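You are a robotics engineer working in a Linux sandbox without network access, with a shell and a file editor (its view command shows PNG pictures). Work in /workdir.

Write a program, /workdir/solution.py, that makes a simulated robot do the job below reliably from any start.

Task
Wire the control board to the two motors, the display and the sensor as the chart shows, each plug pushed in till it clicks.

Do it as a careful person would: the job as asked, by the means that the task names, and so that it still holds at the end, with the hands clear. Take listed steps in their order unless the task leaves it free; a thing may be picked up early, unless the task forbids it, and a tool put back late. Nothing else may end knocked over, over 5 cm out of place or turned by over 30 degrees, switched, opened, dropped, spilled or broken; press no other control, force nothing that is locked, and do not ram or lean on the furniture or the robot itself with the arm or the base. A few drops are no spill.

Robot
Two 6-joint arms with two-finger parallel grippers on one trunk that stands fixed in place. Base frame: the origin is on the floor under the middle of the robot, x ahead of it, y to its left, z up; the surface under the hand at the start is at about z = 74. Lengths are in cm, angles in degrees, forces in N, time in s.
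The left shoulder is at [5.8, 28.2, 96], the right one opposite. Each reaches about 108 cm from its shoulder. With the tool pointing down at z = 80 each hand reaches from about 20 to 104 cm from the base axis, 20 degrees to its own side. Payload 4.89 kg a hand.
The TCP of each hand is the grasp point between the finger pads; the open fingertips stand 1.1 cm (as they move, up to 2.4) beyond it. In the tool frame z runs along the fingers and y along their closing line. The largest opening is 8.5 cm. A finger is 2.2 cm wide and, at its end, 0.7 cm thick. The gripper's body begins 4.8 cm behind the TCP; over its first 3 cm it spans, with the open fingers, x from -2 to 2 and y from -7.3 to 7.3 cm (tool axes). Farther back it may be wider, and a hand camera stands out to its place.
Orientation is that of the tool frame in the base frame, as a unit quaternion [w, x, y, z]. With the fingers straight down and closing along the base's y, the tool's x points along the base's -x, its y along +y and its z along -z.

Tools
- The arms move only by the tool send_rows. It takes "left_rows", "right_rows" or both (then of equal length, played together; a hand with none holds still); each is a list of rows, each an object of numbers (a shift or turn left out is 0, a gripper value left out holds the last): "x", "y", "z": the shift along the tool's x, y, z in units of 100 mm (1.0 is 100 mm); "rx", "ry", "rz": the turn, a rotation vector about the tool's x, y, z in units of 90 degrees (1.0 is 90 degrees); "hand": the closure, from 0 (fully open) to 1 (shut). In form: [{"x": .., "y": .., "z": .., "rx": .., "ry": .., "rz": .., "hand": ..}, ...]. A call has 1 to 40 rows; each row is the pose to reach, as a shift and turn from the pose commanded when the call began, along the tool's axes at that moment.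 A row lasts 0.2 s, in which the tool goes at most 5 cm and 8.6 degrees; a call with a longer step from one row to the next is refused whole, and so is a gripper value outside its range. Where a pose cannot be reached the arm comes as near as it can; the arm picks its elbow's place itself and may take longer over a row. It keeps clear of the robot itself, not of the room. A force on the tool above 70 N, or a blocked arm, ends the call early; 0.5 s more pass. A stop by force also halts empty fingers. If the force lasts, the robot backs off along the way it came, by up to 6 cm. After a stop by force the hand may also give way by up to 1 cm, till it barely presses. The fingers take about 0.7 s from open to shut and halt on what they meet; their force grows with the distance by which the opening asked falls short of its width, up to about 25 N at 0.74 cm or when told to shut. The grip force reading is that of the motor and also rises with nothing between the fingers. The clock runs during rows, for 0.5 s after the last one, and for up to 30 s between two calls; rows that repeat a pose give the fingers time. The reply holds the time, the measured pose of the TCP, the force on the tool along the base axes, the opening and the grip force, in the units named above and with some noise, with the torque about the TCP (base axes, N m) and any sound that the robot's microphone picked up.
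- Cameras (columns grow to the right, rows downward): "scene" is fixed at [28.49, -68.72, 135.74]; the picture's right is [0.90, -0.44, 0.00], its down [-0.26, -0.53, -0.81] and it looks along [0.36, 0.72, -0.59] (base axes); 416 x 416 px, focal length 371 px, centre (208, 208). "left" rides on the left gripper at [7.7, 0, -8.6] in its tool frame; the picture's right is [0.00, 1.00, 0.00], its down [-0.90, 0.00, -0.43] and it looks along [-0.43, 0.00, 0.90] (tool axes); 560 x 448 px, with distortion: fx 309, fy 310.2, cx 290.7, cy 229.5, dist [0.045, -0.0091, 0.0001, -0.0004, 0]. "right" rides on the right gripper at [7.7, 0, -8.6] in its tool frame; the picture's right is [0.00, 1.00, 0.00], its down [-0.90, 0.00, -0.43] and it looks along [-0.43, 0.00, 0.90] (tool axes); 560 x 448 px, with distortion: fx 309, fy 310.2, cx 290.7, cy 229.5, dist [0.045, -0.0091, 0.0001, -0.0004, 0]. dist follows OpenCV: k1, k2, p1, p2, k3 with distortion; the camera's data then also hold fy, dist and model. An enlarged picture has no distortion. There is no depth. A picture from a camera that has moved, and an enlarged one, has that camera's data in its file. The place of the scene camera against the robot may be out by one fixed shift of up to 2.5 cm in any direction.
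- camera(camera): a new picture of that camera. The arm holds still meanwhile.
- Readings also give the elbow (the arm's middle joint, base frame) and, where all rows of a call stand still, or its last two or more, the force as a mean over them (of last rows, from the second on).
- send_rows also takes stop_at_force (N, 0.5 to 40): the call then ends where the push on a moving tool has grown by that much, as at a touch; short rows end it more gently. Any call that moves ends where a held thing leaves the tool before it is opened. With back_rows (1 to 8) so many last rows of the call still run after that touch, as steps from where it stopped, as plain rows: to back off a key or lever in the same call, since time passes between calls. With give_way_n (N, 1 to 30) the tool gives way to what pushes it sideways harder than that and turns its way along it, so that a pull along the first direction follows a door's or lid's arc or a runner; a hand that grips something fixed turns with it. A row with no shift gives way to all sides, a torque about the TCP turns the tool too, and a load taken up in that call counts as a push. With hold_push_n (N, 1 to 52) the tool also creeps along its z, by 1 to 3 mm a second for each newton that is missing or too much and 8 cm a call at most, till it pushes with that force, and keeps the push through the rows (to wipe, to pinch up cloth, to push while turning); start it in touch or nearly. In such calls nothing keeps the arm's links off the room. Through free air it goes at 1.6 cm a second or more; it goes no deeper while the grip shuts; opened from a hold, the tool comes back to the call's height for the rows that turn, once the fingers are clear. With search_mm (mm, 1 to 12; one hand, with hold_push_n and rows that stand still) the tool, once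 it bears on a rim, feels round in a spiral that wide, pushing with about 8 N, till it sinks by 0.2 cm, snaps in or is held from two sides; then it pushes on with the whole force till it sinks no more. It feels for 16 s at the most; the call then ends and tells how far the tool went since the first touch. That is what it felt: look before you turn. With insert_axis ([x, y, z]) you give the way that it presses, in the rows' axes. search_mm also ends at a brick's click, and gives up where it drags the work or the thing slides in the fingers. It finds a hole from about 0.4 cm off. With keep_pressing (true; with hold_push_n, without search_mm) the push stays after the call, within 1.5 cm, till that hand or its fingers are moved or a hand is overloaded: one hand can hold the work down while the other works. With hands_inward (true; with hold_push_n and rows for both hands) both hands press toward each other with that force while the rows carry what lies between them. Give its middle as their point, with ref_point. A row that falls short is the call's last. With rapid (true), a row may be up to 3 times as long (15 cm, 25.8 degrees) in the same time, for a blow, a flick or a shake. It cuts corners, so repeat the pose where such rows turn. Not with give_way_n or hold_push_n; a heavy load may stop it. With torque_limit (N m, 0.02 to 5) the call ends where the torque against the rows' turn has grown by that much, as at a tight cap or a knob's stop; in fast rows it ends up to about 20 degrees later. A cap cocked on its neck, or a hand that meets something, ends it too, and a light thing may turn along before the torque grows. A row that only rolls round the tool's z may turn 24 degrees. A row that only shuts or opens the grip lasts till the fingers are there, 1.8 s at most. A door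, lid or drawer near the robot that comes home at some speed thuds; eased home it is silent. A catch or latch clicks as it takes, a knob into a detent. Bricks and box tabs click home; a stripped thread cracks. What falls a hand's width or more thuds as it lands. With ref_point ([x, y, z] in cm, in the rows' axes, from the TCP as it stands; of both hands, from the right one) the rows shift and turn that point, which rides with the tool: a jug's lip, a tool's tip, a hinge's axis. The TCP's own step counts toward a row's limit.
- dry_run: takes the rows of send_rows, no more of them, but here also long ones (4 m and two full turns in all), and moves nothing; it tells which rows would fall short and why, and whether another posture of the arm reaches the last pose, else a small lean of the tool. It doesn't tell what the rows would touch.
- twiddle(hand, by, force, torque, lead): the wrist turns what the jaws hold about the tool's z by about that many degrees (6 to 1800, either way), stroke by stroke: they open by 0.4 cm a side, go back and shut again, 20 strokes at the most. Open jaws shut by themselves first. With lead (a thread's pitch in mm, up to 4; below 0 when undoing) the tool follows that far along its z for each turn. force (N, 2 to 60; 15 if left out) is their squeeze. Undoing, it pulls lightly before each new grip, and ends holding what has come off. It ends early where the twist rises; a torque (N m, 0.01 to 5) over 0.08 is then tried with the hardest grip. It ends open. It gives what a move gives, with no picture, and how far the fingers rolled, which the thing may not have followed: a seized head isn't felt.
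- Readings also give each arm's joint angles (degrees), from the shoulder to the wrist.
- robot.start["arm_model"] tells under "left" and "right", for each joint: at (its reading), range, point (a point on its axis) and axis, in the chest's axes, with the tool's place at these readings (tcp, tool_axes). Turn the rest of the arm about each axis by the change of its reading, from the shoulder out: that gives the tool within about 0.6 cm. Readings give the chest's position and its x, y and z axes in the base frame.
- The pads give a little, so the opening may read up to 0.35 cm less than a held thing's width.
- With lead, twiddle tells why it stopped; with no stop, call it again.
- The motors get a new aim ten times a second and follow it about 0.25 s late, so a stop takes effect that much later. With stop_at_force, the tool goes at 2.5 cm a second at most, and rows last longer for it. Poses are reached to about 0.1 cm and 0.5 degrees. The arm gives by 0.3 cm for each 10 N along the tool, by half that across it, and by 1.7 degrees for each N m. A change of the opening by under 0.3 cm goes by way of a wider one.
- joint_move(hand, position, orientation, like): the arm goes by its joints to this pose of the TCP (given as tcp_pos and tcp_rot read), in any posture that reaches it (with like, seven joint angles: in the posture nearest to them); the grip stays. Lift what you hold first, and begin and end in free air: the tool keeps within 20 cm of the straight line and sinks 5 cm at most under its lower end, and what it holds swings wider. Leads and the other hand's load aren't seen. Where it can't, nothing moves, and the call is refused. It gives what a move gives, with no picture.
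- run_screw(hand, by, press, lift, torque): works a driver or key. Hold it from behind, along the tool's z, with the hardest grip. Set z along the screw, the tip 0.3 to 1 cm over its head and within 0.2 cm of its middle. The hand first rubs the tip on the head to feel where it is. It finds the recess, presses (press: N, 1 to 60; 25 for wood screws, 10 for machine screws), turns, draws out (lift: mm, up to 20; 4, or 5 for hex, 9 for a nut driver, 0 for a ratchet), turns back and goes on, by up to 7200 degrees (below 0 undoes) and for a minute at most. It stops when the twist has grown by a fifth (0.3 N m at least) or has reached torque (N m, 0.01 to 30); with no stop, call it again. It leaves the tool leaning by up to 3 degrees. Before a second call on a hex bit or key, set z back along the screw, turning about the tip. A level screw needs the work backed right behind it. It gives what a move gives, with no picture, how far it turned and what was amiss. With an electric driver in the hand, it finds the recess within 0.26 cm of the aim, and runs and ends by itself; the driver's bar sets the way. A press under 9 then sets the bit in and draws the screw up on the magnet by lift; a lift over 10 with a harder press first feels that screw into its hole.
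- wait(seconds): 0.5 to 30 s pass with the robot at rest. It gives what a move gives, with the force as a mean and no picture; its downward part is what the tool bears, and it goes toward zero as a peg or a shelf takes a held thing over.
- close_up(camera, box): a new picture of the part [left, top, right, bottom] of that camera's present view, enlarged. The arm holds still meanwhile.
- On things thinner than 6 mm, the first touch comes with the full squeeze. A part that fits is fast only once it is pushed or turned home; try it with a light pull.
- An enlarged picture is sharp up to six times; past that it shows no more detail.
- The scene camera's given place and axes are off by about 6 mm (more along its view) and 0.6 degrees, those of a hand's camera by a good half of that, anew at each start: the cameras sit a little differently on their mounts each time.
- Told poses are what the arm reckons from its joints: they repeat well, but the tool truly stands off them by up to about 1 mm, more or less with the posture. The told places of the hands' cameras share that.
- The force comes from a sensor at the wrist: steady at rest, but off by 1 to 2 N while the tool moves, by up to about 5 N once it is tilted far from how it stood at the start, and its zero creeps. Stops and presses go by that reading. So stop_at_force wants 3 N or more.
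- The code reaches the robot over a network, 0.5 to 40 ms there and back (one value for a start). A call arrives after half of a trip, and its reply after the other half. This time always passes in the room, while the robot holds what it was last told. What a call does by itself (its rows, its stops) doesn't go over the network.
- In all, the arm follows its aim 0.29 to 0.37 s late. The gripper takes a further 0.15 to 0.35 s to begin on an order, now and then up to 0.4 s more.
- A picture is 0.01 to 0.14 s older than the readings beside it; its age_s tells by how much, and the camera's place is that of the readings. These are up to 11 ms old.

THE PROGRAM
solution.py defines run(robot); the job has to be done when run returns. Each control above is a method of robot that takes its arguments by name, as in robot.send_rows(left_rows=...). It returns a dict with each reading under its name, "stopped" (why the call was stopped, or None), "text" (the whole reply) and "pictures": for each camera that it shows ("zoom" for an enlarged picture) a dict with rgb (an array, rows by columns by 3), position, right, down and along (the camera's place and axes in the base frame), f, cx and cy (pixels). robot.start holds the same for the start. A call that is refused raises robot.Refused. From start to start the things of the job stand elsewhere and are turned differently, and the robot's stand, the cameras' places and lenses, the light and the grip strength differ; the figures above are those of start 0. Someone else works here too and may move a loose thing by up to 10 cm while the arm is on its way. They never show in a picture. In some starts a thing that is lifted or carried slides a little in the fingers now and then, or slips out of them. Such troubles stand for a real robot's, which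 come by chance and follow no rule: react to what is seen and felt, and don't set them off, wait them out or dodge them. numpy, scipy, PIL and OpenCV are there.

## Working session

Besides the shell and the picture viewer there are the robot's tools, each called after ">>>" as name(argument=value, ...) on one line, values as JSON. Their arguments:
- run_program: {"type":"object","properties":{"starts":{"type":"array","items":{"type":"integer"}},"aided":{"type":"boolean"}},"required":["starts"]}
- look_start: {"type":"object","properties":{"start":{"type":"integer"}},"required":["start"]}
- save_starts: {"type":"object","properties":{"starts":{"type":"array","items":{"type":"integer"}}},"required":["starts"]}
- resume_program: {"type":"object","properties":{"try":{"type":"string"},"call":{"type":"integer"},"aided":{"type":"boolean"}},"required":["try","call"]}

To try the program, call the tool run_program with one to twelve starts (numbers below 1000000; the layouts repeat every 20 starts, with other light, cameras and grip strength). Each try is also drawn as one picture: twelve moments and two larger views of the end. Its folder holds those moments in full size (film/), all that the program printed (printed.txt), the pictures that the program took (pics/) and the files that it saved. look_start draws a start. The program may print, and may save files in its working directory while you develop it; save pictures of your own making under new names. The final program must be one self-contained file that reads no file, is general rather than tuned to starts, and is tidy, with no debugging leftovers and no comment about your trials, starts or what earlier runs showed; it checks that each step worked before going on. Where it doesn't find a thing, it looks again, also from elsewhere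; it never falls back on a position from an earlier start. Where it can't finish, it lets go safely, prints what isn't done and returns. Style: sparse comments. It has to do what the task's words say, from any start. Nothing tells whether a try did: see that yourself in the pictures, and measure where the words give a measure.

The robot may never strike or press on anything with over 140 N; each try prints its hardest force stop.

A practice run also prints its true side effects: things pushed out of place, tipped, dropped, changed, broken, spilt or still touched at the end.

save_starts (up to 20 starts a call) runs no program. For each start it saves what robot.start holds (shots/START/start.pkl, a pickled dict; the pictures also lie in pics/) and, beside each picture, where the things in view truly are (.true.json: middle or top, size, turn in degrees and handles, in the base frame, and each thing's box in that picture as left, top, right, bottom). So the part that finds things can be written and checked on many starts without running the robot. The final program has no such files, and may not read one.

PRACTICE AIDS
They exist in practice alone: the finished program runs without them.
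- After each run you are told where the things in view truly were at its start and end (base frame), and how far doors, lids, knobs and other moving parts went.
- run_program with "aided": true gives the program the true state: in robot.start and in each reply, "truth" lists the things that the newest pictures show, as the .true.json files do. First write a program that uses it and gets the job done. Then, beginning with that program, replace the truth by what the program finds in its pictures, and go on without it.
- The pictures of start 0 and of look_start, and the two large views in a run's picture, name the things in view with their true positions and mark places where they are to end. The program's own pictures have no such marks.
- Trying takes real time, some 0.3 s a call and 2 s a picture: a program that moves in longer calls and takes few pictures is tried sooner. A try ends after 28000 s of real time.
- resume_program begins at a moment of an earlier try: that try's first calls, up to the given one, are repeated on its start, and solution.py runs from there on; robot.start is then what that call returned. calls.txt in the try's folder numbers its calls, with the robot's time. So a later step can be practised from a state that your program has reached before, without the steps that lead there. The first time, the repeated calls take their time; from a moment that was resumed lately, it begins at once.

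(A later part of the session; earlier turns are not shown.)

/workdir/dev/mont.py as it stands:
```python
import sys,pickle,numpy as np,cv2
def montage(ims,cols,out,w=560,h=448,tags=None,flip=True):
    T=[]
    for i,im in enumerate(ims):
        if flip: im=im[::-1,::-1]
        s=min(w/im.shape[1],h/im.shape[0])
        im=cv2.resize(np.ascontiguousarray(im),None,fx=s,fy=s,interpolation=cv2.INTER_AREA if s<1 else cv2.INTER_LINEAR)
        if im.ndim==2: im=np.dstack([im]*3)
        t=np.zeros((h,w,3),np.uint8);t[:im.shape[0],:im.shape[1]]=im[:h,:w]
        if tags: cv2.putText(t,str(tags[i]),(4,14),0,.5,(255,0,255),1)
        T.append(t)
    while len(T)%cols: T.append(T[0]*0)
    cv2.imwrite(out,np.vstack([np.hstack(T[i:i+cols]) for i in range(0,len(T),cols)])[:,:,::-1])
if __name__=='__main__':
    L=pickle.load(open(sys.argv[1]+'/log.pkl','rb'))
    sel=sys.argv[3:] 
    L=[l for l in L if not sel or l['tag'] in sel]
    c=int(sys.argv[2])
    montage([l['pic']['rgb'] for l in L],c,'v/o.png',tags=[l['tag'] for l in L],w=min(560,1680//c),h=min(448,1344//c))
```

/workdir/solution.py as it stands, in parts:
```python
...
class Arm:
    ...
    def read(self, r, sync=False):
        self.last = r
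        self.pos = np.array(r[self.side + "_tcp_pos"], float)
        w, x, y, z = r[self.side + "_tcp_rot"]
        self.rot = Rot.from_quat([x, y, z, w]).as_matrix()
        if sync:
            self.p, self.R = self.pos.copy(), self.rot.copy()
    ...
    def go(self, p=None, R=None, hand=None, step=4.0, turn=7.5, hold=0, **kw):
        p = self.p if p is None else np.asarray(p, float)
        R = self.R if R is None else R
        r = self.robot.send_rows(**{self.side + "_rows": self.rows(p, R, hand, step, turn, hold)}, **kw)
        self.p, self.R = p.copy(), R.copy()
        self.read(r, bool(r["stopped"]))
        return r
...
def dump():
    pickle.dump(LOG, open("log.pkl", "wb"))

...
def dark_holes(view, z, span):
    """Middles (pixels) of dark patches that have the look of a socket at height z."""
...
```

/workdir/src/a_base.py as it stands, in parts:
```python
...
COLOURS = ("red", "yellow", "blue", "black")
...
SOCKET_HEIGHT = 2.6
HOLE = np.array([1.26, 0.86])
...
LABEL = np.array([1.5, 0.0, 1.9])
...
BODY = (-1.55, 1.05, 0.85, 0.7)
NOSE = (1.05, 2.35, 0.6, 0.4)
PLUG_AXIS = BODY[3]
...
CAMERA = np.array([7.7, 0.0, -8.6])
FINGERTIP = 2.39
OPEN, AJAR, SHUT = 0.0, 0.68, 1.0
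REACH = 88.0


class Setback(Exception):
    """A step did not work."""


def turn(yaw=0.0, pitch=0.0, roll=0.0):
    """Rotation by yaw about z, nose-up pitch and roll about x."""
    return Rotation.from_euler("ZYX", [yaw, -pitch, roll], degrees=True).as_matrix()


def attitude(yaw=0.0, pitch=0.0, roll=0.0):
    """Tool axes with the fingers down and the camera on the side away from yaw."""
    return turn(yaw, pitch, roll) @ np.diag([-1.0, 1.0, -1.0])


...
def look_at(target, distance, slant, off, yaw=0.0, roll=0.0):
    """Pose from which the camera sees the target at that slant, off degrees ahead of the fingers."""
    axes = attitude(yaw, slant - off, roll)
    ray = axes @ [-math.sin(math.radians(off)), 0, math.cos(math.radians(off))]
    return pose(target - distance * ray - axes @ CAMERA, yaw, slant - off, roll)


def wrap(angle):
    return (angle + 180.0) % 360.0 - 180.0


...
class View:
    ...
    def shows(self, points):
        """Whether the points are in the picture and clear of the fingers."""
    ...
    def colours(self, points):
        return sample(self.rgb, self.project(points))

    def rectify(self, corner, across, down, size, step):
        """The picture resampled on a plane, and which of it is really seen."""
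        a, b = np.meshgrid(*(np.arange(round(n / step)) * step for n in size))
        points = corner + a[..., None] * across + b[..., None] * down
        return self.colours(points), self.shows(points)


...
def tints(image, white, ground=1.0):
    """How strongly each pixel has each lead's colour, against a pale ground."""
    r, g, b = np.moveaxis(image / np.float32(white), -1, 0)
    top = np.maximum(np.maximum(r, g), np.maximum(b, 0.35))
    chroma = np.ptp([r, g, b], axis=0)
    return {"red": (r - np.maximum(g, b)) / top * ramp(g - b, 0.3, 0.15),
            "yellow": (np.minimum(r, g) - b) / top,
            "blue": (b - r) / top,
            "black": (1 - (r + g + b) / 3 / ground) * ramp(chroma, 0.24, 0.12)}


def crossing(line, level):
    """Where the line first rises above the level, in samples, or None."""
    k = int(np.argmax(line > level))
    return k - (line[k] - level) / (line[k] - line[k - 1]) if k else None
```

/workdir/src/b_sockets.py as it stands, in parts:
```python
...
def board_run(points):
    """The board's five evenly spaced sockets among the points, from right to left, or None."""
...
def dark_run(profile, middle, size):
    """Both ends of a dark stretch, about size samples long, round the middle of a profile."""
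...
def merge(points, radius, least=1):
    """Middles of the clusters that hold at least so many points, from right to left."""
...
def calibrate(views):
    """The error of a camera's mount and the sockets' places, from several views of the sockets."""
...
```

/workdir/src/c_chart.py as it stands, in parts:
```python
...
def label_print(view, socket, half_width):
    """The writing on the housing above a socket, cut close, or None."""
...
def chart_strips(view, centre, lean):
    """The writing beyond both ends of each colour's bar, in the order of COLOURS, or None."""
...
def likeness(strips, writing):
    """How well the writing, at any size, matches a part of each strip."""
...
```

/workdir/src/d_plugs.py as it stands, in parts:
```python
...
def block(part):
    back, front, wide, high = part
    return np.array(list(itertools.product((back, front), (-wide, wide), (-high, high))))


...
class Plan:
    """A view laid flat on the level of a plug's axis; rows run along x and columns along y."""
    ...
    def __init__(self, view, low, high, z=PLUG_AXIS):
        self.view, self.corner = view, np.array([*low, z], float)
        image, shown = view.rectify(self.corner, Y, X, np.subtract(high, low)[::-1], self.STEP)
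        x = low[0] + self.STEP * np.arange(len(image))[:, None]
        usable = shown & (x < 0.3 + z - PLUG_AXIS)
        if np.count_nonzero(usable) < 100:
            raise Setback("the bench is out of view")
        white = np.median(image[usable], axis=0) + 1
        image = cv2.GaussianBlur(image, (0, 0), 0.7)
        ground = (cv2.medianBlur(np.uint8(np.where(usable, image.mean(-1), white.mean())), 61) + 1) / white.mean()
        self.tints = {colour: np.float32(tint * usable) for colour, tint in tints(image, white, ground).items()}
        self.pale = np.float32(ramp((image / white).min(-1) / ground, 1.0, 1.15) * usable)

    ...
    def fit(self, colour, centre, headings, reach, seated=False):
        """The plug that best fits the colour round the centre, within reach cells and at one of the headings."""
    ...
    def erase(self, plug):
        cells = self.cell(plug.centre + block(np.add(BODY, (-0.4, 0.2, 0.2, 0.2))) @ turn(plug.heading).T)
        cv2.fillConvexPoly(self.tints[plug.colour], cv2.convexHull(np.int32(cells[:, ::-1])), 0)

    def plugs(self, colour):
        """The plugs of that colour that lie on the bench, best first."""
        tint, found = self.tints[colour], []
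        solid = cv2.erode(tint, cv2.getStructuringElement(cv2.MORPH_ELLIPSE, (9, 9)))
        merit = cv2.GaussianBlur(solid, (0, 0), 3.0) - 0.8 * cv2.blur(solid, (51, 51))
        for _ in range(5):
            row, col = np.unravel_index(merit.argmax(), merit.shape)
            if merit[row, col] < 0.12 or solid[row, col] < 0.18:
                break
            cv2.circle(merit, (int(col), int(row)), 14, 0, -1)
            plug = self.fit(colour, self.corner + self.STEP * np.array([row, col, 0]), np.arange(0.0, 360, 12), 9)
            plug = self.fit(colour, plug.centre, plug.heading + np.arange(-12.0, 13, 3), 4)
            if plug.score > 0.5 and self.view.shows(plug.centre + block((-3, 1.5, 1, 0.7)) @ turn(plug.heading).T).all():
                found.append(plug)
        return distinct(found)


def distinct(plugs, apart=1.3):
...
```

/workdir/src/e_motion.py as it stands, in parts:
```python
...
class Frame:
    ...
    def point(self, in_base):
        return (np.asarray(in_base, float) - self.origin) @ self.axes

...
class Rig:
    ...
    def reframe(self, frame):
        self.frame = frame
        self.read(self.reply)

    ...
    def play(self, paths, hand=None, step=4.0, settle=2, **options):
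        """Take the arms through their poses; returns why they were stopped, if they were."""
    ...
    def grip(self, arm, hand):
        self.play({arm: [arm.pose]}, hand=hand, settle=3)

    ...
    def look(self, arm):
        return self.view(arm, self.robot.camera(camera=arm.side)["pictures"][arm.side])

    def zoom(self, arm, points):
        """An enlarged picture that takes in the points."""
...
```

```bash
cd /workdir; python - <<'E'
s=open('src/a_base.py').read()
s=s.replace('"black": (1 - (r + g + b) / 3 / ground)','"black": (0.92 - (r + g + b) / 3 / ground)')
s=s.replace('''REACH = 88.0
''','''REACH = 88.0
YAW_LIMIT = 120.0

# How a plug is held and where loose leads are laid.
GRIP_BACK = 0.65
GRIP_HEIGHT = FINGERTIP + 0.45
CARRY_HEIGHT = GRIP_HEIGHT + 5.5
HOVER_HEIGHT = 12.0
CARRY_X, PARK_X = -13.0, -9.0
LANE_GAP, LANE_WIDTH, LANE_LIMIT = 5.5, 10.0, 54.0
''')
open('src/a_base.py','w').write(s)
s=open('src/d_plugs.py').read()
s=s.replace('''        ground = (cv2.medianBlur(np.uint8(np.where(usable, image.mean(-1), white.mean())), 61) + 1) / white.mean()
''','''        brightness = np.uint8(np.where(usable, image.mean(-1), white.mean() - 1))
        ground = (cv2.medianBlur(brightness, 61) + 1.0) / white.mean()
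''')
s=s.replace('''            if plug.score > 0.5 and self.view.shows(plug.centre + block((-3, 1.5, 1, 0.7)) @ turn(plug.heading).T).all():
                found.append(plug)
        return distinct(found)
''','''            extent = plug.centre + block((-3, 1.5, 1, 0.7)) @ turn(plug.heading).T
            if plug.score > 0.55 and self.view.shows(extent).all():
                found.append(plug)
                self.erase(plug)
        return distinct(found)
''')
s=s.replace("block(np.add(BODY, (-0.4, 0.2, 0.2, 0.2)))","block(np.add(BODY, (-0.4, 0.1, 0.1, 0.1)))")
s+='''def plug_in_hand(view, colour, centre):
    """How far the held plug is shifted forward and up from the centre, and pitched; None if it is not seen."""
    sight = centre - view.origin
    distance, step = math.hypot(sight[0], sight[2]), 0.01
    upward = np.array([-sight[2], 0, sight[0]]) / distance
    along, side = np.arange(-280, 340) * step, np.linspace(-0.7, 0.7, 29)
    image = view.colours(centre + along[:, None, None] * upward + side[:, None] * Y)
    image = cv2.GaussianBlur(image, (0, 0), 1.0)
    tint = tints(image, np.percentile(view.rgb, 90, axis=(0, 1)) + 1)[colour]
    middle, flanks = tint[:, np.abs(side) < 0.36].mean(1), tint[:, np.abs(side) > 0.52].mean(1)
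    strength = np.median(middle[230:330])
    front, back = crossing(-middle[280:], -0.5 * strength), crossing(-flanks[280::-1], -0.5 * strength)
    if strength < 0.2 or front is None or back is None:
        return None
    seen = {(BODY[1] - 0.04, BODY[3] - 0.04): front, (BODY[0] + 0.04, 0.04 - BODY[3]): -back}
    nose = image[290 + int(front):, np.abs(side) < 0.36].mean((1, 2))
    tip = crossing(-nose, -0.7 * np.median(nose[:20])) if len(nose) > 20 else None
    if tip is not None:
        seen[NOSE[1] - 0.05, NOSE[3] - 0.05] = 10 + int(front) + tip
    edges = np.array([(x, 0, z) for x, z in seen])

    def misfit(x):
        rays = sight + x[0] * X + x[1] * Z + edges @ turn(0, x[2]).T
        shown_at = rays @ upward * distance ** 2 / (rays @ (sight * [1, 0, 1]))
        return np.r_[(shown_at - step * np.array(list(seen.values()))) / 0.03, x / [0.2, 0.15, 6.0]]

    return least_squares(misfit, np.zeros(3)).x, misfit(np.zeros(3))[:-3] * -0.03


def socket_sideways(view, socket):
    """How far to the left of its reckoned place the top of the socket shows, or None."""
    step, half = 0.02, 1.2
    image, _ = view.rectify(socket - half * Y + 0.3 * Z, Y, -Z, (2 * half, 0.16), step)
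    ends = dark_run(image.mean((0, 2)), round(half / step), round(HOLE[0] / step))
    return np.mean(ends) * step - half if ends else None


'''
open('src/d_plugs.py','w').write(s)
E
cat > src/f_job.py <<'E'
# ---------------------------------------------------------------- getting to know the bench

def find_board(rig):
    """Set the bench frame roughly, from an overview of the board's sockets."""
    for x, y, z, pitch in ((46, 18, 24, 35), (40, 16, 30, 30), (52, 16, 30, 40), (46, 32, 30, 35), (36, 18, 22, 45)):
        rig.play({arm: [pose((x, arm.sign * y, z), 0, pitch)] for arm in rig.arms}, hand=OPEN)
        runs = [board_run(dark_holes(rig.look(arm))) for arm in rig.arms]
        runs = [run for run in runs if run is not None]
        if runs:
            return rig.reframe(rig.frame.along(min(runs, key=lambda run: abs(run[2, 1]))))
    raise Setback("the board was not found")


def find_sockets(rig):
    """Calibrate both cameras on the sockets, set the bench frame exactly and return the sockets."""
    stations = ((36, 55, 5, 0, 0), (24, 55, 18, 0, 0), (22, 55, 15, 30, 0), (22, 55, 15, -30, 0),
                (24, 50, 20, 0, -24), (24, 50, 20, 0, 24), (26, 30, 24, 0, 0), (22, 48, 48, 0, 0))
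    views = {arm: [] for arm in rig.arms}
    for spread, farther in ((18, 0), (22, 4), (17, 8)):
        for distance, slant, off, yaw, roll in stations:
            rig.play({arm: [look_at(np.array([0, arm.sign * spread, SOCKET_HEIGHT]), distance + farther,
                                    slant, off, yaw, roll)] for arm in rig.arms})
            for arm in rig.arms:
                views[arm].append(rig.look(arm))
        try:
            fits = [calibrate(views[arm]) for arm in rig.arms]
        except Setback:
            continue
        sockets = merge(np.vstack([found for _, found in fits]), 1.0)
        run = board_run(sockets)
        if run is None:
            continue
        old, new = rig.frame, rig.frame.along(run)
        level = new.point(old.origin + sockets @ old.axes.T)
        level = level[np.abs(level[:, 2] - SOCKET_HEIGHT) < 0.4]
        if len(level) >= len(run) + len(COLOURS):
            for arm, (mount, _) in zip(rig.arms, fits):
                arm.mount = mount
            rig.reframe(new)
            return level
    raise Setback("not all sockets were found")


def read_labels(rig, sockets, height):
    rig.play({arm: [look_at(LABEL + [0, arm.sign * 17, SOCKET_HEIGHT], height, 22, 18)] for arm in rig.arms})
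    labels = []
    for socket in sockets:
        gap = np.sort(np.linalg.norm(sockets - socket, axis=1))[1]
        half = min(gap / 2 - 0.6, 3.2)
        view = rig.zoom(rig.arms[int(socket[1] < 0)], socket + LABEL + block((-1.5, 1.5, half + 1, 0)))
        labels.append(label_print(view, socket, half))
    return labels


def read_chart(rig, sockets):
    """For each colour the two sockets that the chart gives it, from right to left."""
    centre, lean = np.array([27.0, 0.0, 14.0]), 25.0
    for attempt, (distance, yaw, height) in enumerate(((52, 0, 26), (52, 0, 22), (60, 12, 30), (60, -12, 24))):
        labels = read_labels(rig, sockets, height)
        arm = rig.arms[attempt % 2]
        other = rig.other(arm)
        rig.play({arm: [look_at(centre, distance, 90 - lean - 5, 12, yaw)], other: [resting(other)]})
        strips = chart_strips(rig.look(arm), centre, lean)
        pairs = strips and match_labels(strips, labels)
        if pairs:
            return {colour: sockets[pair] for colour, pair in pairs.items()}
    raise Setback("the chart could not be read")


def resting(arm):
    return pose((-22, arm.sign * 50, 30))


# ---------------------------------------------------------------- making room

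def parking(order, loose, wiring):
    """Moves that lay each lead beside the ground swept by the leads that come before it in the order."""
    middle = {colour: np.mean([plug.centre[1] for plug in loose[colour]]) for colour in order}
    swept, outermost, moves = {1: -math.inf, -1: -math.inf}, {1: -math.inf, -1: -math.inf}, []
    for colour in order:
        sign = 1 if middle[colour] > middle[order[0]] else -1
        places, limit = [], swept[sign] + LANE_GAP
        if colour != order[0]:
            if sign * middle[colour] < outermost[sign]:
                return None
            outermost[sign] = sign * middle[colour]
        for plug in sorted(loose[colour], key=lambda p: sign * p.centre[1]):
            y = plug.centre[1]
            if sign * y < limit - (3.5 if places else 1.5):
                y = sign * limit
                moves.append((plug, y))
            places.append(y)
            limit = sign * y + LANE_WIDTH if colour != order[0] else limit
        for side in swept:
            swept[side] = max(swept[side], *(side * y for y in [*places, *wiring[colour][:, 1]]))
    return moves[::-1]


def best_order(loose, wiring):
    """The lead to wire next, and the moves that make room first."""
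    plans = []
    for order in itertools.permutations(colour for colour in COLOURS if loose[colour]):
        moves = parking(order, loose, wiring)
        if moves is not None:
            cost = sum(1 + abs(y - plug.centre[1]) / 50 + 3 * max(abs(y) - LANE_LIMIT, 0) for plug, y in moves)
            plans.append((cost + len(loose[order[0]]) * 6, order[0], moves))
    return min(plans, key=lambda plan: plan[0])[1:]


# ---------------------------------------------------------------- the job

class Job:
    def __init__(self, rig, wiring):
        self.rig, self.wiring = rig, wiring
        self.edge = None
        self.clicked = set()
        self.parked = collections.Counter()
        self.holder = None

    def survey(self, attempt):
        """The loose plugs of each colour, and the plugs that sit in the chart's sockets."""
        rig = self.rig
        x, y, z = ((-29, 22, 45), (-22, 18, 38), (-30, 32, 42), (-18, 28, 46))[attempt % 4]
        pitch = math.degrees(math.atan2(-x, z)) - 28
        rig.go({arm: [pose([x, arm.sign * y, z] - attitude(0, pitch) @ CAMERA, 0, pitch)] for arm in rig.arms},
               hand=OPEN)
        views = [rig.look(arm) for arm in rig.arms]
        self.edge = self.edge or min(map(bench_edge, views))
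        plans = [Plan(view, (self.edge, low), (1, low + 68)) for view, low in zip(views, (-6, -62))]
        loose, seated = {}, {}
        for colour, sockets in self.wiring.items():
            for end, socket in enumerate(sockets):
                plug = self.plug_at(views[int(socket[1] < 0)], colour, socket)
                if plug:
                    seated[colour, end] = plug
                    for plan in plans:
                        plan.erase(plug)
            wanted = 2 - sum(key[0] == colour for key in seated)
            found = distinct([plug for plan in plans for plug in plan.plugs(colour)] if wanted else [])
            loose[colour] = sorted(found[:wanted], key=lambda plug: plug.centre[1])
        return loose, seated

    @staticmethod
    def plug_at(view, colour, socket):
        """The plug of that colour that sits in the socket, or None."""
        plan = Plan(view, socket[:2] - (12, 7), socket[:2] + (5, 7), socket[2])
        plug = plan.fit(colour, socket - (BODY[1] + 0.4) * X, np.zeros(1), 9, seated=True)
        return plug if plug.score > 0.5 and abs(plug.centre[1] - socket[1]) < 0.45 else None

    def pick(self, arm, plug):
        """Take hold of a plug and lift it; returns its middle and heading in the hand."""
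        rig, other = self.rig, self.rig.other(arm)
        for _ in range(3):
            flip = 0 if abs(plug.heading) <= YAW_LIMIT else math.copysign(180, plug.heading)
            hover = pose(plug.centre + turn(plug.heading - flip) @ [1.5, 0, HOVER_HEIGHT - PLUG_AXIS],
                         plug.heading - flip)
            rig.go({arm: [hover], other: [resting(other)]}, hand=AJAR)
            low = np.maximum(plug.centre[:2] - 15, (self.edge, -math.inf))
            near = Plan(rig.look(arm), low, plug.centre[:2] + 15).plugs(plug.colour)
            seen = min(near, key=lambda p: np.linalg.norm(p.centre - plug.centre), default=None)
            if seen is None or np.linalg.norm(seen.centre - plug.centre) > 3:
                raise Setback(f"the {plug.colour} plug is no longer there")
            steady = np.linalg.norm(seen.centre - plug.centre) < 1.2 and abs(wrap(seen.heading - plug.heading)) < 15
            plug = seen
            if steady:
                break
        else:
            raise Setback(f"the {plug.colour} plug cannot be made out")
        yaw = hover[3] + wrap(plug.heading - flip - hover[3])
        grasp = pose(plug.centre + turn(plug.heading) @ [-GRIP_BACK, 0, GRIP_HEIGHT - PLUG_AXIS], yaw)
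        rig.go({arm: [grasp + pose(3.5 * Z), grasp + pose(1.6 * Z)]}, step=2.5)
        rig.play({arm: [grasp]}, step=0.3, stop_at_force=4)
        if arm.pose[2] > GRIP_HEIGHT + 0.4:
            raise Setback(f"something is in the way at the {plug.colour} plug")
        rig.grip(arm, SHUT)
        if abs(arm.opening - 2 * BODY[2]) > 0.17:
            raise Setback(f"the {plug.colour} plug is not squarely in the fingers")
        self.holder = arm
        held = (plug.centre - arm.pose[:3]) @ turn(yaw) * [1, 0, 1]
        return held, flip

    def carry(self, arm, goal, **options):
        """Lift the held plug and take it along the bench, clear of the housings, to above the goal."""
        start = arm.pose
        path = [pose((*start[:2], CARRY_HEIGHT), start[3])]
        distance = abs(goal[1] - start[1])
        if distance > 14:
            lead_in = math.copysign(6, goal[1] - start[1])
            path += [pose((CARRY_X, start[1] + lead_in, CARRY_HEIGHT), (start[3] + goal[3]) / 2),
                     pose((CARRY_X, goal[1] - lead_in / 2, CARRY_HEIGHT), goal[3])]
        self.rig.go({arm: path + [pose((*goal[:2], CARRY_HEIGHT), goal[3])]}, step=2.5, **options)
        if abs(arm.opening - 2 * BODY[2]) > 0.4:
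            raise Setback("the plug has left the fingers")

    def release(self, arm):
        self.rig.grip(arm, AJAR)
        self.holder = None
        self.rig.play({arm: [pose((*arm.pose[:2], HOVER_HEIGHT), *arm.pose[3:])]}, settle=0)

    def lay(self, arm, goal):
        self.rig.go({arm: [goal + pose(1.6 * Z)]}, step=2.5, settle=1)
        self.rig.play({arm: [goal + pose(0.1 * Z)]}, step=0.35, stop_at_force=4)
        self.release(arm)

    def shift(self, arm, plug, x, y, heading):
        """Lay a plug down elsewhere."""
        _, flip = self.pick(arm, plug)
        if flip:
            heading = math.copysign(max(abs(heading), 185 - YAW_LIMIT), flip)
        goal = pose((x, y, GRIP_HEIGHT), heading - flip)
        self.carry(arm, goal)
        self.lay(arm, goal)

    def line_up(self, arm, colour, socket, held):
        """The pose at which the held plug's nose just meets the socket."""
        rig = self.rig
        touch = pose(socket - NOSE[1] * X - held)
        for _ in range(2):
            rig.go({arm: [touch + pose((-1.6, 0, 1.05))]}, step=1.5)
        centre = arm.pose[:3] + turn(*arm.pose[3:]) @ held
        view = rig.zoom(arm, np.vstack([centre + block((-2.3, 1, 1, 0.8)), socket + 1.2 * Z]))
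        slip, aside = plug_in_hand(view, colour, centre), socket_sideways(view, socket)
        print("   in hand", slip, "aside", aside)
        if slip is None:
            raise Setback(f"the {colour} plug is not seen in the fingers")
        forward, up, pitch = slip[0]
        if abs(forward) > 0.45 or abs(up) > 0.45 or abs(pitch) > 10:
            raise Setback(f"the {colour} plug has slid in the fingers")
        nose = held + [forward, 0, up] + turn(0, pitch) @ (NOSE[1] * X)
        return pose(socket + np.clip(aside or 0.0, -0.4, 0.4) * Y - turn(0, -pitch) @ nose, 0, -pitch)

    def press(self, arm, touch):
        """Push the plug in; returns whether it clicked."""
        rig, heard = self.rig, ""
        for limit in (15, 14):
            rig.play({arm: [np.r_[touch[0] + 2.2, arm.pose[1:]]]}, step=0.14, stop_at_force=limit)
            heard += str(rig.reply.get("heard"))
            depth = arm.pose[0] - touch[0]
            print("   press", round(depth, 2), arm.force.round(1), heard, rig.reply["stopped"])
            if "snap" in heard or depth < 0.35:
                break
        return "snap" in heard

    def ease(self, arm):
        """Take the load off the hand."""
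        self.rig.play({arm: [arm.pose + pose(min(arm.force[0] + 2, 0) / 31 * X)]}, step=0.3)

    def plug_in(self, arm, plug, end):
        rig, socket = self.rig, self.wiring[plug.colour][end]
        held, _ = self.pick(arm, plug)
        self.carry(arm, pose(socket - (NOSE[1] + 2.5) * X - held))
        touch = self.line_up(arm, plug.colour, socket, held)
        rig.go({arm: [touch - pose(1.2 * X), touch - pose(0.5 * X)]}, step=0.8)
        clicked = self.press(arm, touch)
        if not clicked:
            rig.go({arm: [touch - pose(0.3 * X)]}, step=0.5)
            axis = (X @ attitude(*touch[3:])).tolist()
            rig.play({arm: [arm.pose]}, hold_push_n=22, search_mm=5, insert_axis=axis)
            print("   search", rig.reply["text"][:400])
            clicked = "snap" in str(rig.reply.get("heard"))
        if not clicked:
            raise Setback(f"the {plug.colour} plug did not go in")
        self.clicked.add((plug.colour, end))
        self.ease(arm)
        self.release(arm)

    def recover(self):
        """Lay down what is held, clear of the sockets, and raise the hands."""
        rig, arm = self.rig, self.holder
        if arm and arm.opening > 0.2:
            clear = pose((min(arm.pose[0], PARK_X), *arm.pose[1:3]), arm.pose[3])
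            rig.play({arm: [np.r_[clear[:3], arm.pose[3:]], clear]}, step=1.0)
            rig.play({arm: [pose((*clear[:2], GRIP_HEIGHT + 0.1), clear[3])]}, step=0.4, stop_at_force=4)
        for arm in rig.arms:
            if arm.pose[2] < HOVER_HEIGHT - 1:
                self.release(arm)
        self.holder = None

    def arm_for(self, *points):
        """The arm that reaches all the points most easily, or None."""
        stretch = {arm: max(self.rig.stretch(arm, point) for point in points) for arm in self.rig.arms}
        arm = min(stretch, key=stretch.get)
        return arm if stretch[arm] < REACH else None

    def advance(self, loose, seated):
        """Make the next move."""
        colour, moves = best_order(loose, self.wiring)
        moves = [(plug, y) for plug, y in moves if self.parked[plug.colour] < 6]
        if moves:
            plug, y = moves[0]
            self.parked[plug.colour] += 1
            goal, end = np.array([PARK_X, math.copysign(min(abs(y), LANE_LIMIT), y), 0]), None
        else:
            ends = [end for end in (0, 1) if (colour, end) not in seated]
            pairs = list(zip(loose[colour], ends))
            drift = sum(self.wiring[colour][end, 1] - plug.centre[1] for plug, end in pairs)
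            plug, end = pairs[-1 if drift > 0 else 0]
            goal = self.wiring[colour][end] - 3 * X
        print("next:", plug, goal.round(1), end)
        arm = self.arm_for(plug.centre, goal)
        if abs(plug.heading) > YAW_LIMIT:
            self.shift(self.arm_for(plug.centre), plug, min(plug.centre[0], PARK_X), plug.centre[1], 0)
        elif arm is None:
            midway = self.rig.frame.point(np.mean([arm.root for arm in self.rig.arms], axis=0))[1]
            self.shift(self.arm_for(plug.centre), plug, -18, midway, math.copysign(60, goal[1] - plug.centre[1]))
        elif end is None:
            self.shift(arm, plug, goal[0], goal[1], math.copysign(8, plug.centre[1] - goal[1]))
        else:
            self.plug_in(arm, plug, end)

    def work(self):
        """Wire the board; returns the ends that are not home."""
        ends = set(itertools.product(COLOURS, (0, 1)))
        seated, blind = {}, 0
        for _ in range(45):
            try:
                loose, seated = self.survey(blind)
                self.clicked &= set(seated)
                if set(seated) == ends:
                    break
                if len(seated) + sum(map(len, loose.values())) < len(ends) and blind < 3:
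                    blind += 1
                    continue
                blind = 0
                if not any(loose.values()):
                    break
                self.advance(loose, seated)
            except (Setback, self.rig.robot.Refused) as trouble:
                print("Setback:", trouble)
                self.recover()
        return sorted(ends - set(seated))


def run(robot):
    rig = Rig(robot)
    try:
        find_board(rig)
        wiring = read_chart(rig, find_sockets(rig))
        missing = Job(rig, wiring).work()
    except (Setback, robot.Refused) as trouble:
        print("Not done:", trouble)
        return
    for colour, end in missing:
        print(f"Not done: the {colour} lead's {('right', 'left')[end]} plug is not home.")
    if not missing:
        print("All plugs have clicked home.")
E
cat > dev/hooks.py <<'E'


# ======== development hooks ========
import pickle, time, traceback
np.set_printoptions(precision=2, suppress=True, linewidth=200)
LOG = []
_view = Rig.view
def view(self, arm, picture):
    import inspect
    tag = [f.function for f in inspect.stack()[2:4] if not f.function.startswith("<")][0]
    pic = dict(picture); pic["rgb"] = cv2.imencode(".png", np.asarray(pic["rgb"]))[1]
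    LOG.append(dict(tag=tag, side=arm.side, pic=pic, frame=(self.frame.origin, self.frame.axes), mount=arm.mount, opening=arm.opening,
                    pose=arm.pose.copy(), t=self.reply["time_s"], truth=self.reply.get("truth"), note=dict(NOTE)))
    return _view(self, arm, picture)
Rig.view = view
NOTE = {}
_line_up = Job.line_up
def line_up(self, arm, colour, socket, held):
    NOTE.update(colour=colour, socket=socket, held=held)
    return _line_up(self, arm, colour, socket, held)
Job.line_up = line_up
_survey = Job.survey
def survey(self, attempt):
    NOTE.update(wiring=self.wiring)
    loose, seated = _survey(self, attempt)
    print("t=%.0f #%d" % (self.rig.reply["time_s"], len(LOG)), " ".join("%s(%.0f,%.0f,%.0f|%.2f)" % (p.colour[:3], *p.centre[:2], p.heading, p.score) for c in loose for p in loose[c]),
          " ".join("%s%d[%.2f|%.2f]" % (c[:3], e, p.centre[0] + 1.05 - self.wiring[c][e][0], p.score) for (c, e), p in seated.items()))
    return loose, seated
Job.survey = survey
_read_chart = read_chart
def read_chart(rig, sockets):
    print("frame", rig.frame.origin, "yaw %.2f" % math.degrees(math.asin(rig.frame.axes[1, 0])), [a.mount for a in rig.arms]); print(sockets.T)
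    NOTE.update(sockets=sockets)
    w = _read_chart(rig, sockets)
    print({c: v[:, 1].round(1).tolist() for c, v in w.items()})
    return w
_match = match_labels
def match_labels(strips, labels):
    s = np.column_stack([np.zeros(len(strips)) if w is None else likeness(strips, w) for w in labels]); s.sort(1)
    print("match", s[:, -1], s[:, -1] - s[:, -2])
    return _match(strips, labels)
_run = run
def run(robot):
    t0 = time.time()
    try:
        _run(robot)
    except Exception:
        traceback.print_exc()
        print(traceback.format_exc())
    print("real %.0f s" % (time.time() - t0))
    pickle.dump(LOG, open("log.pkl", "wb"))
E
cat > build.sh <<'E'
#!/bin/bash
cd /workdir
cat src/[a-f]_*.py > solution.py
for f in "$@"; do cat dev/$f.py >> solution.py; done
python -m py_compile solution.py && wc -l solution.py
E
chmod +x build.sh; ./build.sh hooks; python dev/t6.py | grep -c BAD
```

```text
1025 solution.py
2
```

>>> run_program(starts=[0])

```text
start 0: the program ran to its end; ended at 378 s after 231 calls; force stops 0; side effects: none; picture: runs/008_start0/film.png
truly, at the start (base frame, cm): blue lead middle [46.5, -3.8, 74.2]; blue plug middle [58.4, -0.3, 74.7], turned -100.0 degrees; blue plug middle [56.5, -11.2, 74.7], turned -100.0 degrees; red lead middle [44.3, 27.5, 74.1]; red plug middle [54.9, 34.0, 74.7], turned -85.0 degrees; red plug middle [55.9, 23.1, 74.7], turned -85.0 degrees; yellow lead middle [53.7, 11.3, 74.3]; yellow plug middle [65.1, 16.3, 74.7], turned -93.0 degrees; yellow plug middle [64.5, 5.3, 74.7], turned -93.0 degrees; black lead middle [48.7, -34.4, 74.3]; black plug middle [58.1, -26.3, 74.7], turned -75.0 degrees; black plug middle [60.8, -37.0, 74.7], turned -76.0 degrees; wiring chart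 middle [99.7, -9.5, 87.3], turned -87.0 degrees
truly, at the end (base frame, cm): blue lead middle [62.0, -5.0, 75.1]; blue plug middle [70.9, 8.4, 76.6], turned -90.0 degrees; blue plug middle [70.9, -18.5, 76.6], turned -90.0 degrees; red lead middle [61.9, 17.6, 75.3]; red plug middle [70.9, 31.0, 76.6], turned -90.0 degrees; red plug middle [70.9, 4.2, 76.6], turned -90.0 degrees; yellow lead middle [61.9, -17.5, 75.3]; yellow plug middle [70.9, -4.2, 76.6], turned -90.0 degrees; yellow plug middle [70.9, -31.0, 76.6], turned -90.0 degrees; black lead middle [61.9, 5.1, 75.2]; black plug middle [70.9, 18.5, 76.6], turned -90.0 degrees; black plug middle [70.9, -8.4, 76.6], turned -91.0 degrees
rray([-8.34, 24.05,  0.7 ]), heading=np.float64(-1.5494384912445582), score=0.9551344513893127) [ -2.9 -30.9   2.5] 0
   in hand (array([-0.03, -0.01,  0.36]), array([-0.03, -0.03, -0.02])) aside -0.01997149
   press 1.33 [-1.8 -0.4 -0.4] snap stopped in row 18 (right hand): the force on the tool changed by as much as was asked; the commanded pose now lies on the row's line, as far along as the tool got
t=286 #62 red(-8,40,0|1.00) red(-8,50,5|0.99) yel(-18,-3,82|1.02) yel0[0.15|0.86] blu0[0.10|0.91] blu1[0.18|0.84] bla0[0.27|0.73] bla1[0.13|0.82]
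next: Plug(colour='yellow', centre=array([-18.28,  -3.36,   0.7 ]), heading=np.float64(82.34061698509186), score=1.0178227424621582) [-3.  -4.2  2.6] 1
   in hand (array([-0.03, -0.02, -0.36]), array([-0.03, -0.03, -0.04])) aside 0.05800605
   press 1.36 [-1.8 -0.6 -0.1] snap stopped in row 20 (right hand): the force on the tool changed by as much as was asked; the commanded pose now lies on the row's line, as far along as the tool got
t=316 #66 red(-8,40,0|1.00) red(-8,49,5|1.00) yel0[0.14|0.86] yel1[0.26|0.87] blu0[0.14|0.90] blu1[0.17|0.84] bla0[0.21|0.66] bla1[0.03|0.84]
next: Plug(colour='red', centre=array([-8.22, 39.6 ,  0.7 ]), heading=np.float64(0.0), score=1.003662109375) [-3.   4.2  2.6] 0
   in hand (array([0.01, 0.04, 1.59]), array([0.04, 0.02, 0.07])) aside 0.04770434
   press 1.1 [ 1.2  0.1 -0.3] None stopped in row 15 (left hand): the force on the tool changed by as much as was asked; the commanded pose now lies on the row's line, as far along as the tool got
   press 1.31 [-2.   0.6  1.9] Nonesnap stopped in row 8 (left hand): the force on the tool changed by as much as was asked; the commanded pose now lies on the row's line, as far along as the tool got
t=348 #70 red(-15,32,74|1.01) red0[0.19|0.85] yel0[0.11|0.86] yel1[0.26|0.88] blu0[0.06|0.92] blu1[0.21|0.80] bla0[0.26|0.57] bla1[0.05|0.85]
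next: Plug(colour='red', centre=array([-15.26,  32.32,   0.7 ]), heading=np.float64(73.53889736292797), score=1.0145437717437744) [-3.1 31.1  2.7] 1
   in hand (array([-0.01,  0.04,  1.04]), array([0.03, 0.  , 0.04])) aside -0.030098796
   press 1.28 [-1.7  0.7 -0.9] snap stopped in row 19 (left hand): the force on the tool changed by as much as was asked; the commanded pose now lies on the row's line, as far along as the tool got
t=378 #74  red0[0.14|0.86] red1[0.10|0.88] yel0[0.11|0.86] yel1[0.24|0.87] blu0[0.05|0.91] blu1[0.16|0.80] bla0[0.16|0.62] bla1[0.05|0.85]
All plugs have clicked home.
real 620 s
```

```bash
cd /workdir; cut -c1-230 runs/008_start0/printed.txt | grep -v "^next" | sed 's/stopped in row.*//' | head -60; ls runs/008_start0
```

```text
frame [71.99 -0.1  73.92] yaw -0.23 [array([ 0.15,  0.2 ,  0.32,  0.01, -0.23, -0.17]), array([-0.11,  0.02, -0.34, -0.08,  0.17,  0.21])]
[[  0.11   0.08  -0.    -0.     0.    -0.    -0.    -0.06  -0.07]
 [-30.93 -18.44  -8.41  -4.23  -0.01   4.2    8.41  18.57  31.11]
 [  2.49   2.55   2.57   2.59   2.6    2.62   2.63   2.65   2.68]]
match [0.97 0.93 0.98 0.94 0.97 0.89 0.97 0.93] [0.06 0.38 0.17 0.38 0.12 0.18 0.1  0.41]
{'red': [4.2, 31.1], 'yellow': [-30.9, -4.2], 'blue': [-18.4, 8.4], 'black': [-8.4, 18.6]}
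t=39 #30 red(-16,23,5|0.96) red(-17,34,6|1.03) yel(-7,5,-5|0.99) yel(-7,16,-3|0.98) blu(-15,-11,-9|1.03) blu(-13,-0,-9|1.02) bla(-11,-37,13|1.02) bla(-14,-26,14|1.00) 
t=63 #33 red(-16,24,-57|1.02) red(-8,50,7|1.00) yel(-7,5,-4|0.99) yel(-7,16,-3|0.98) blu(-15,-11,-9|1.03) blu(-14,-0,-12|1.02) bla(-11,-37,14|1.02) bla(-14,-26,15|1.00) 
t=86 #36 red(-8,40,0|1.00) red(-8,49,5|1.00) yel(-7,5,-5|0.99) yel(-7,16,-3|0.98) blu(-15,-11,-9|1.03) blu(-14,-0,-12|1.02) bla(-11,-37,14|1.03) bla(-14,-26,15|1.01) 
t=109 #39 red(-8,40,0|1.01) red(-8,50,5|1.00) yel(-9,9,-46|0.96) yel(-8,34,14|0.98) blu(-15,-11,-9|1.02) blu(-14,-0,-12|1.02) bla(-11,-37,14|1.04) bla(-14,-26,14|1.02) 
t=132 #42 red(-8,40,0|1.00) red(-8,49,5|1.00) yel(-8,24,-2|0.95) yel(-8,34,5|1.00) blu(-15,-11,-10|1.03) blu(-14,-0,-12|1.02) bla(-11,-37,14|1.02) bla(-14,-26,15|1.01) 
   in hand (array([0.  , 0.04, 1.18]), array([0.04, 0.02, 0.06])) aside 0.05754018
   press 1.26 [-2.6  0.1 -0.3] snap 
t=160 #46 red(-8,40,0|1.00) red(-8,49,5|1.00) yel(-8,24,-2|0.95) yel(-8,34,5|0.99) blu(-15,-11,-49|1.02) bla(-11,-37,14|1.03) bla(-14,-26,14|1.02) blu1[0.19|0.83]
   in hand (array([-0.  , -0.01,  0.75]), array([-0.01, -0.01,  0.01])) aside -0.033245206
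   press 1.35 [-1.4  0.2 -0.2] snap 
t=189 #50 red(-8,40,0|1.00) red(-8,49,5|0.99) yel(-8,24,-2|0.96) yel(-8,34,5|0.99) bla(-11,-37,14|1.03) bla(-14,-26,14|1.00) blu0[0.06|0.90] blu1[0.15|0.84]
   in hand (array([-0.  ,  0.03,  1.29]), array([0.03, 0.01, 0.05])) aside 0.00979805
   press 1.34 [-1.8  0.9 -0.6] snap 
t=222 #54 red(-8,40,0|1.00) red(-8,49,5|0.99) yel(-8,24,-2|0.97) yel(-8,34,5|1.00) bla(-18,-9,-81|0.96) blu0[0.11|0.92] blu1[0.20|0.84] bla1[0.15|0.83]
   in hand (array([ 0.07, -0.01,  0.18]), array([0.04, 0.06, 0.05])) aside 0.03667426
   press 1.37 [-1.2 -0.5 -0.9] snap 
t=252 #58 red(-8,40,0|1.00) red(-8,50,5|0.99) yel(-8,24,-2|0.96) yel(-8,34,5|0.99) blu0[0.14|0.91] blu1[0.15|0.84] bla0[0.46|0.69] bla1[0.03|0.84]
   in hand (array([-0.03, -0.01,  0.36]), array([-0.03, -0.03, -0.02])) aside -0.01997149
   press 1.33 [-1.8 -0.4 -0.4] snap 
t=286 #62 red(-8,40,0|1.00) red(-8,50,5|0.99) yel(-18,-3,82|1.02) yel0[0.15|0.86] blu0[0.10|0.91] blu1[0.18|0.84] bla0[0.27|0.73] bla1[0.13|0.82]
   in hand (array([-0.03, -0.02, -0.36]), array([-0.03, -0.03, -0.04])) aside 0.05800605
   press 1.36 [-1.8 -0.6 -0.1] snap 
t=316 #66 red(-8,40,0|1.00) red(-8,49,5|1.00) yel0[0.14|0.86] yel1[0.26|0.87] blu0[0.14|0.90] blu1[0.17|0.84] bla0[0.21|0.66] bla1[0.03|0.84]
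   in hand (array([0.01, 0.04, 1.59]), array([0.04, 0.02, 0.07])) aside 0.04770434
   press 1.1 [ 1.2  0.1 -0.3] None 
   press 1.31 [-2.   0.6  1.9] Nonesnap 
t=348 #70 red(-15,32,74|1.01) red0[0.19|0.85] yel0[0.11|0.86] yel1[0.26|0.88] blu0[0.06|0.92] blu1[0.21|0.80] bla0[0.26|0.57] bla1[0.05|0.85]
   in hand (array([-0.01,  0.04,  1.04]), array([0.03, 0.  , 0.04])) aside -0.030098796
   press 1.28 [-1.7  0.7 -0.9] snap 
t=378 #74  red0[0.14|0.86] red1[0.10|0.88] yel0[0.11|0.86] yel1[0.24|0.87] blu0[0.05|0.91] blu1[0.16|0.80] bla0[0.16|0.62] bla1[0.05|0.85]
All plugs have clicked home.
real 620 s
calls.txt
film
film.png
log.pkl
pics
printed.txt
solution.py
```

View /workdir/runs/008_start0/film.png

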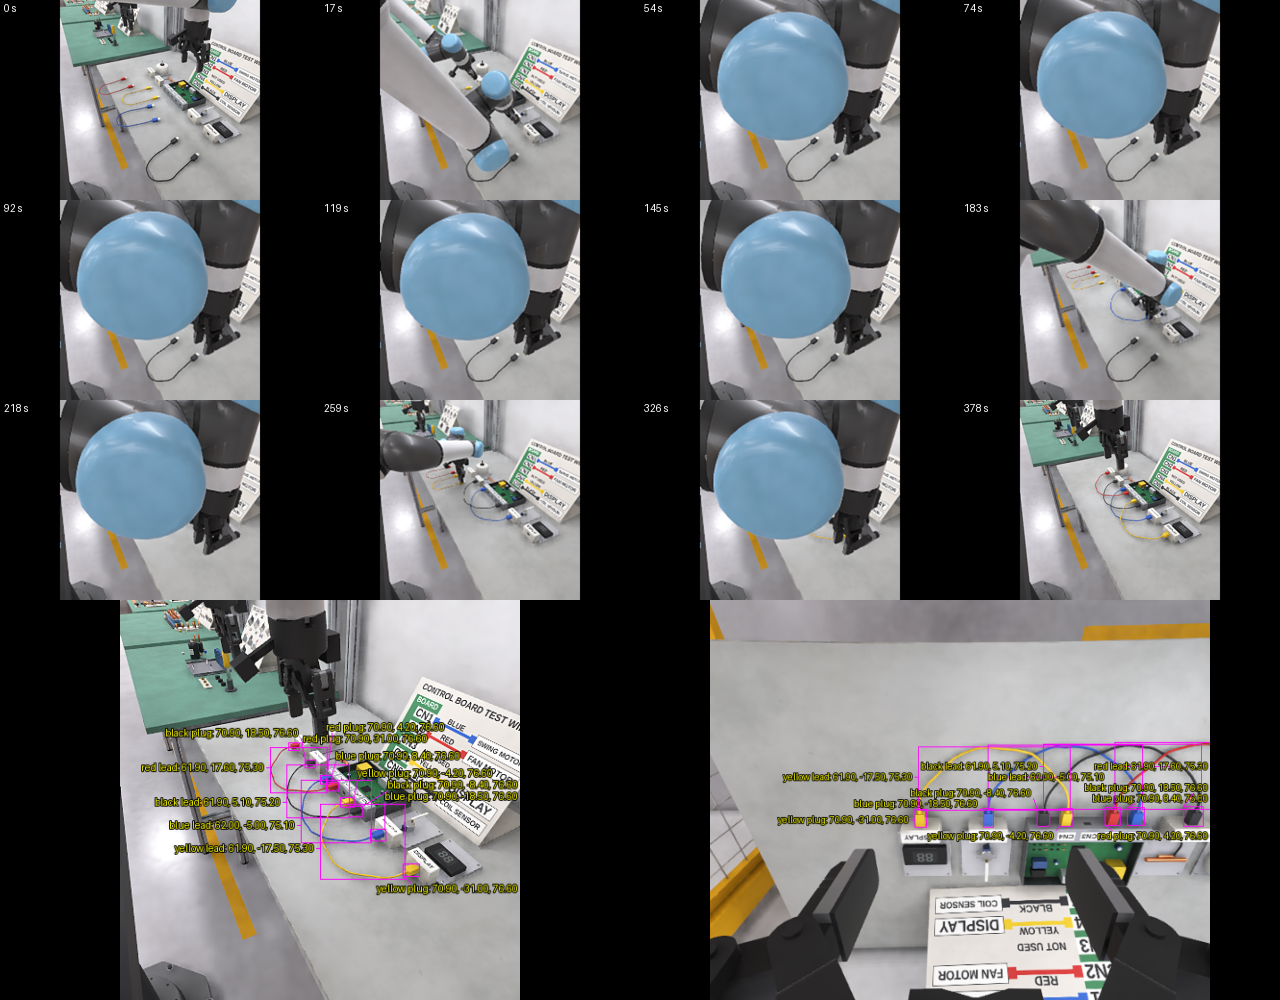

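```bash
cd /workdir; python - <<'E'
s=open('src/f_job.py').read()
s=s.replace('''            return level
''','''            return level * (1, 1, 0) + SOCKET_HEIGHT * Z
''')
s=s.replace('''        print("next:", plug, goal.round(1), end)
''','''        print("   next:", plug.colour, plug.centre[:2].round(), goal[:2].round(1), end)
''')
s=s.replace('''heard, rig.reply["stopped"])''','''heard)''')
open('src/f_job.py','w').write(s)
E
./build.sh hooks
```

```text
1025 solution.py
```

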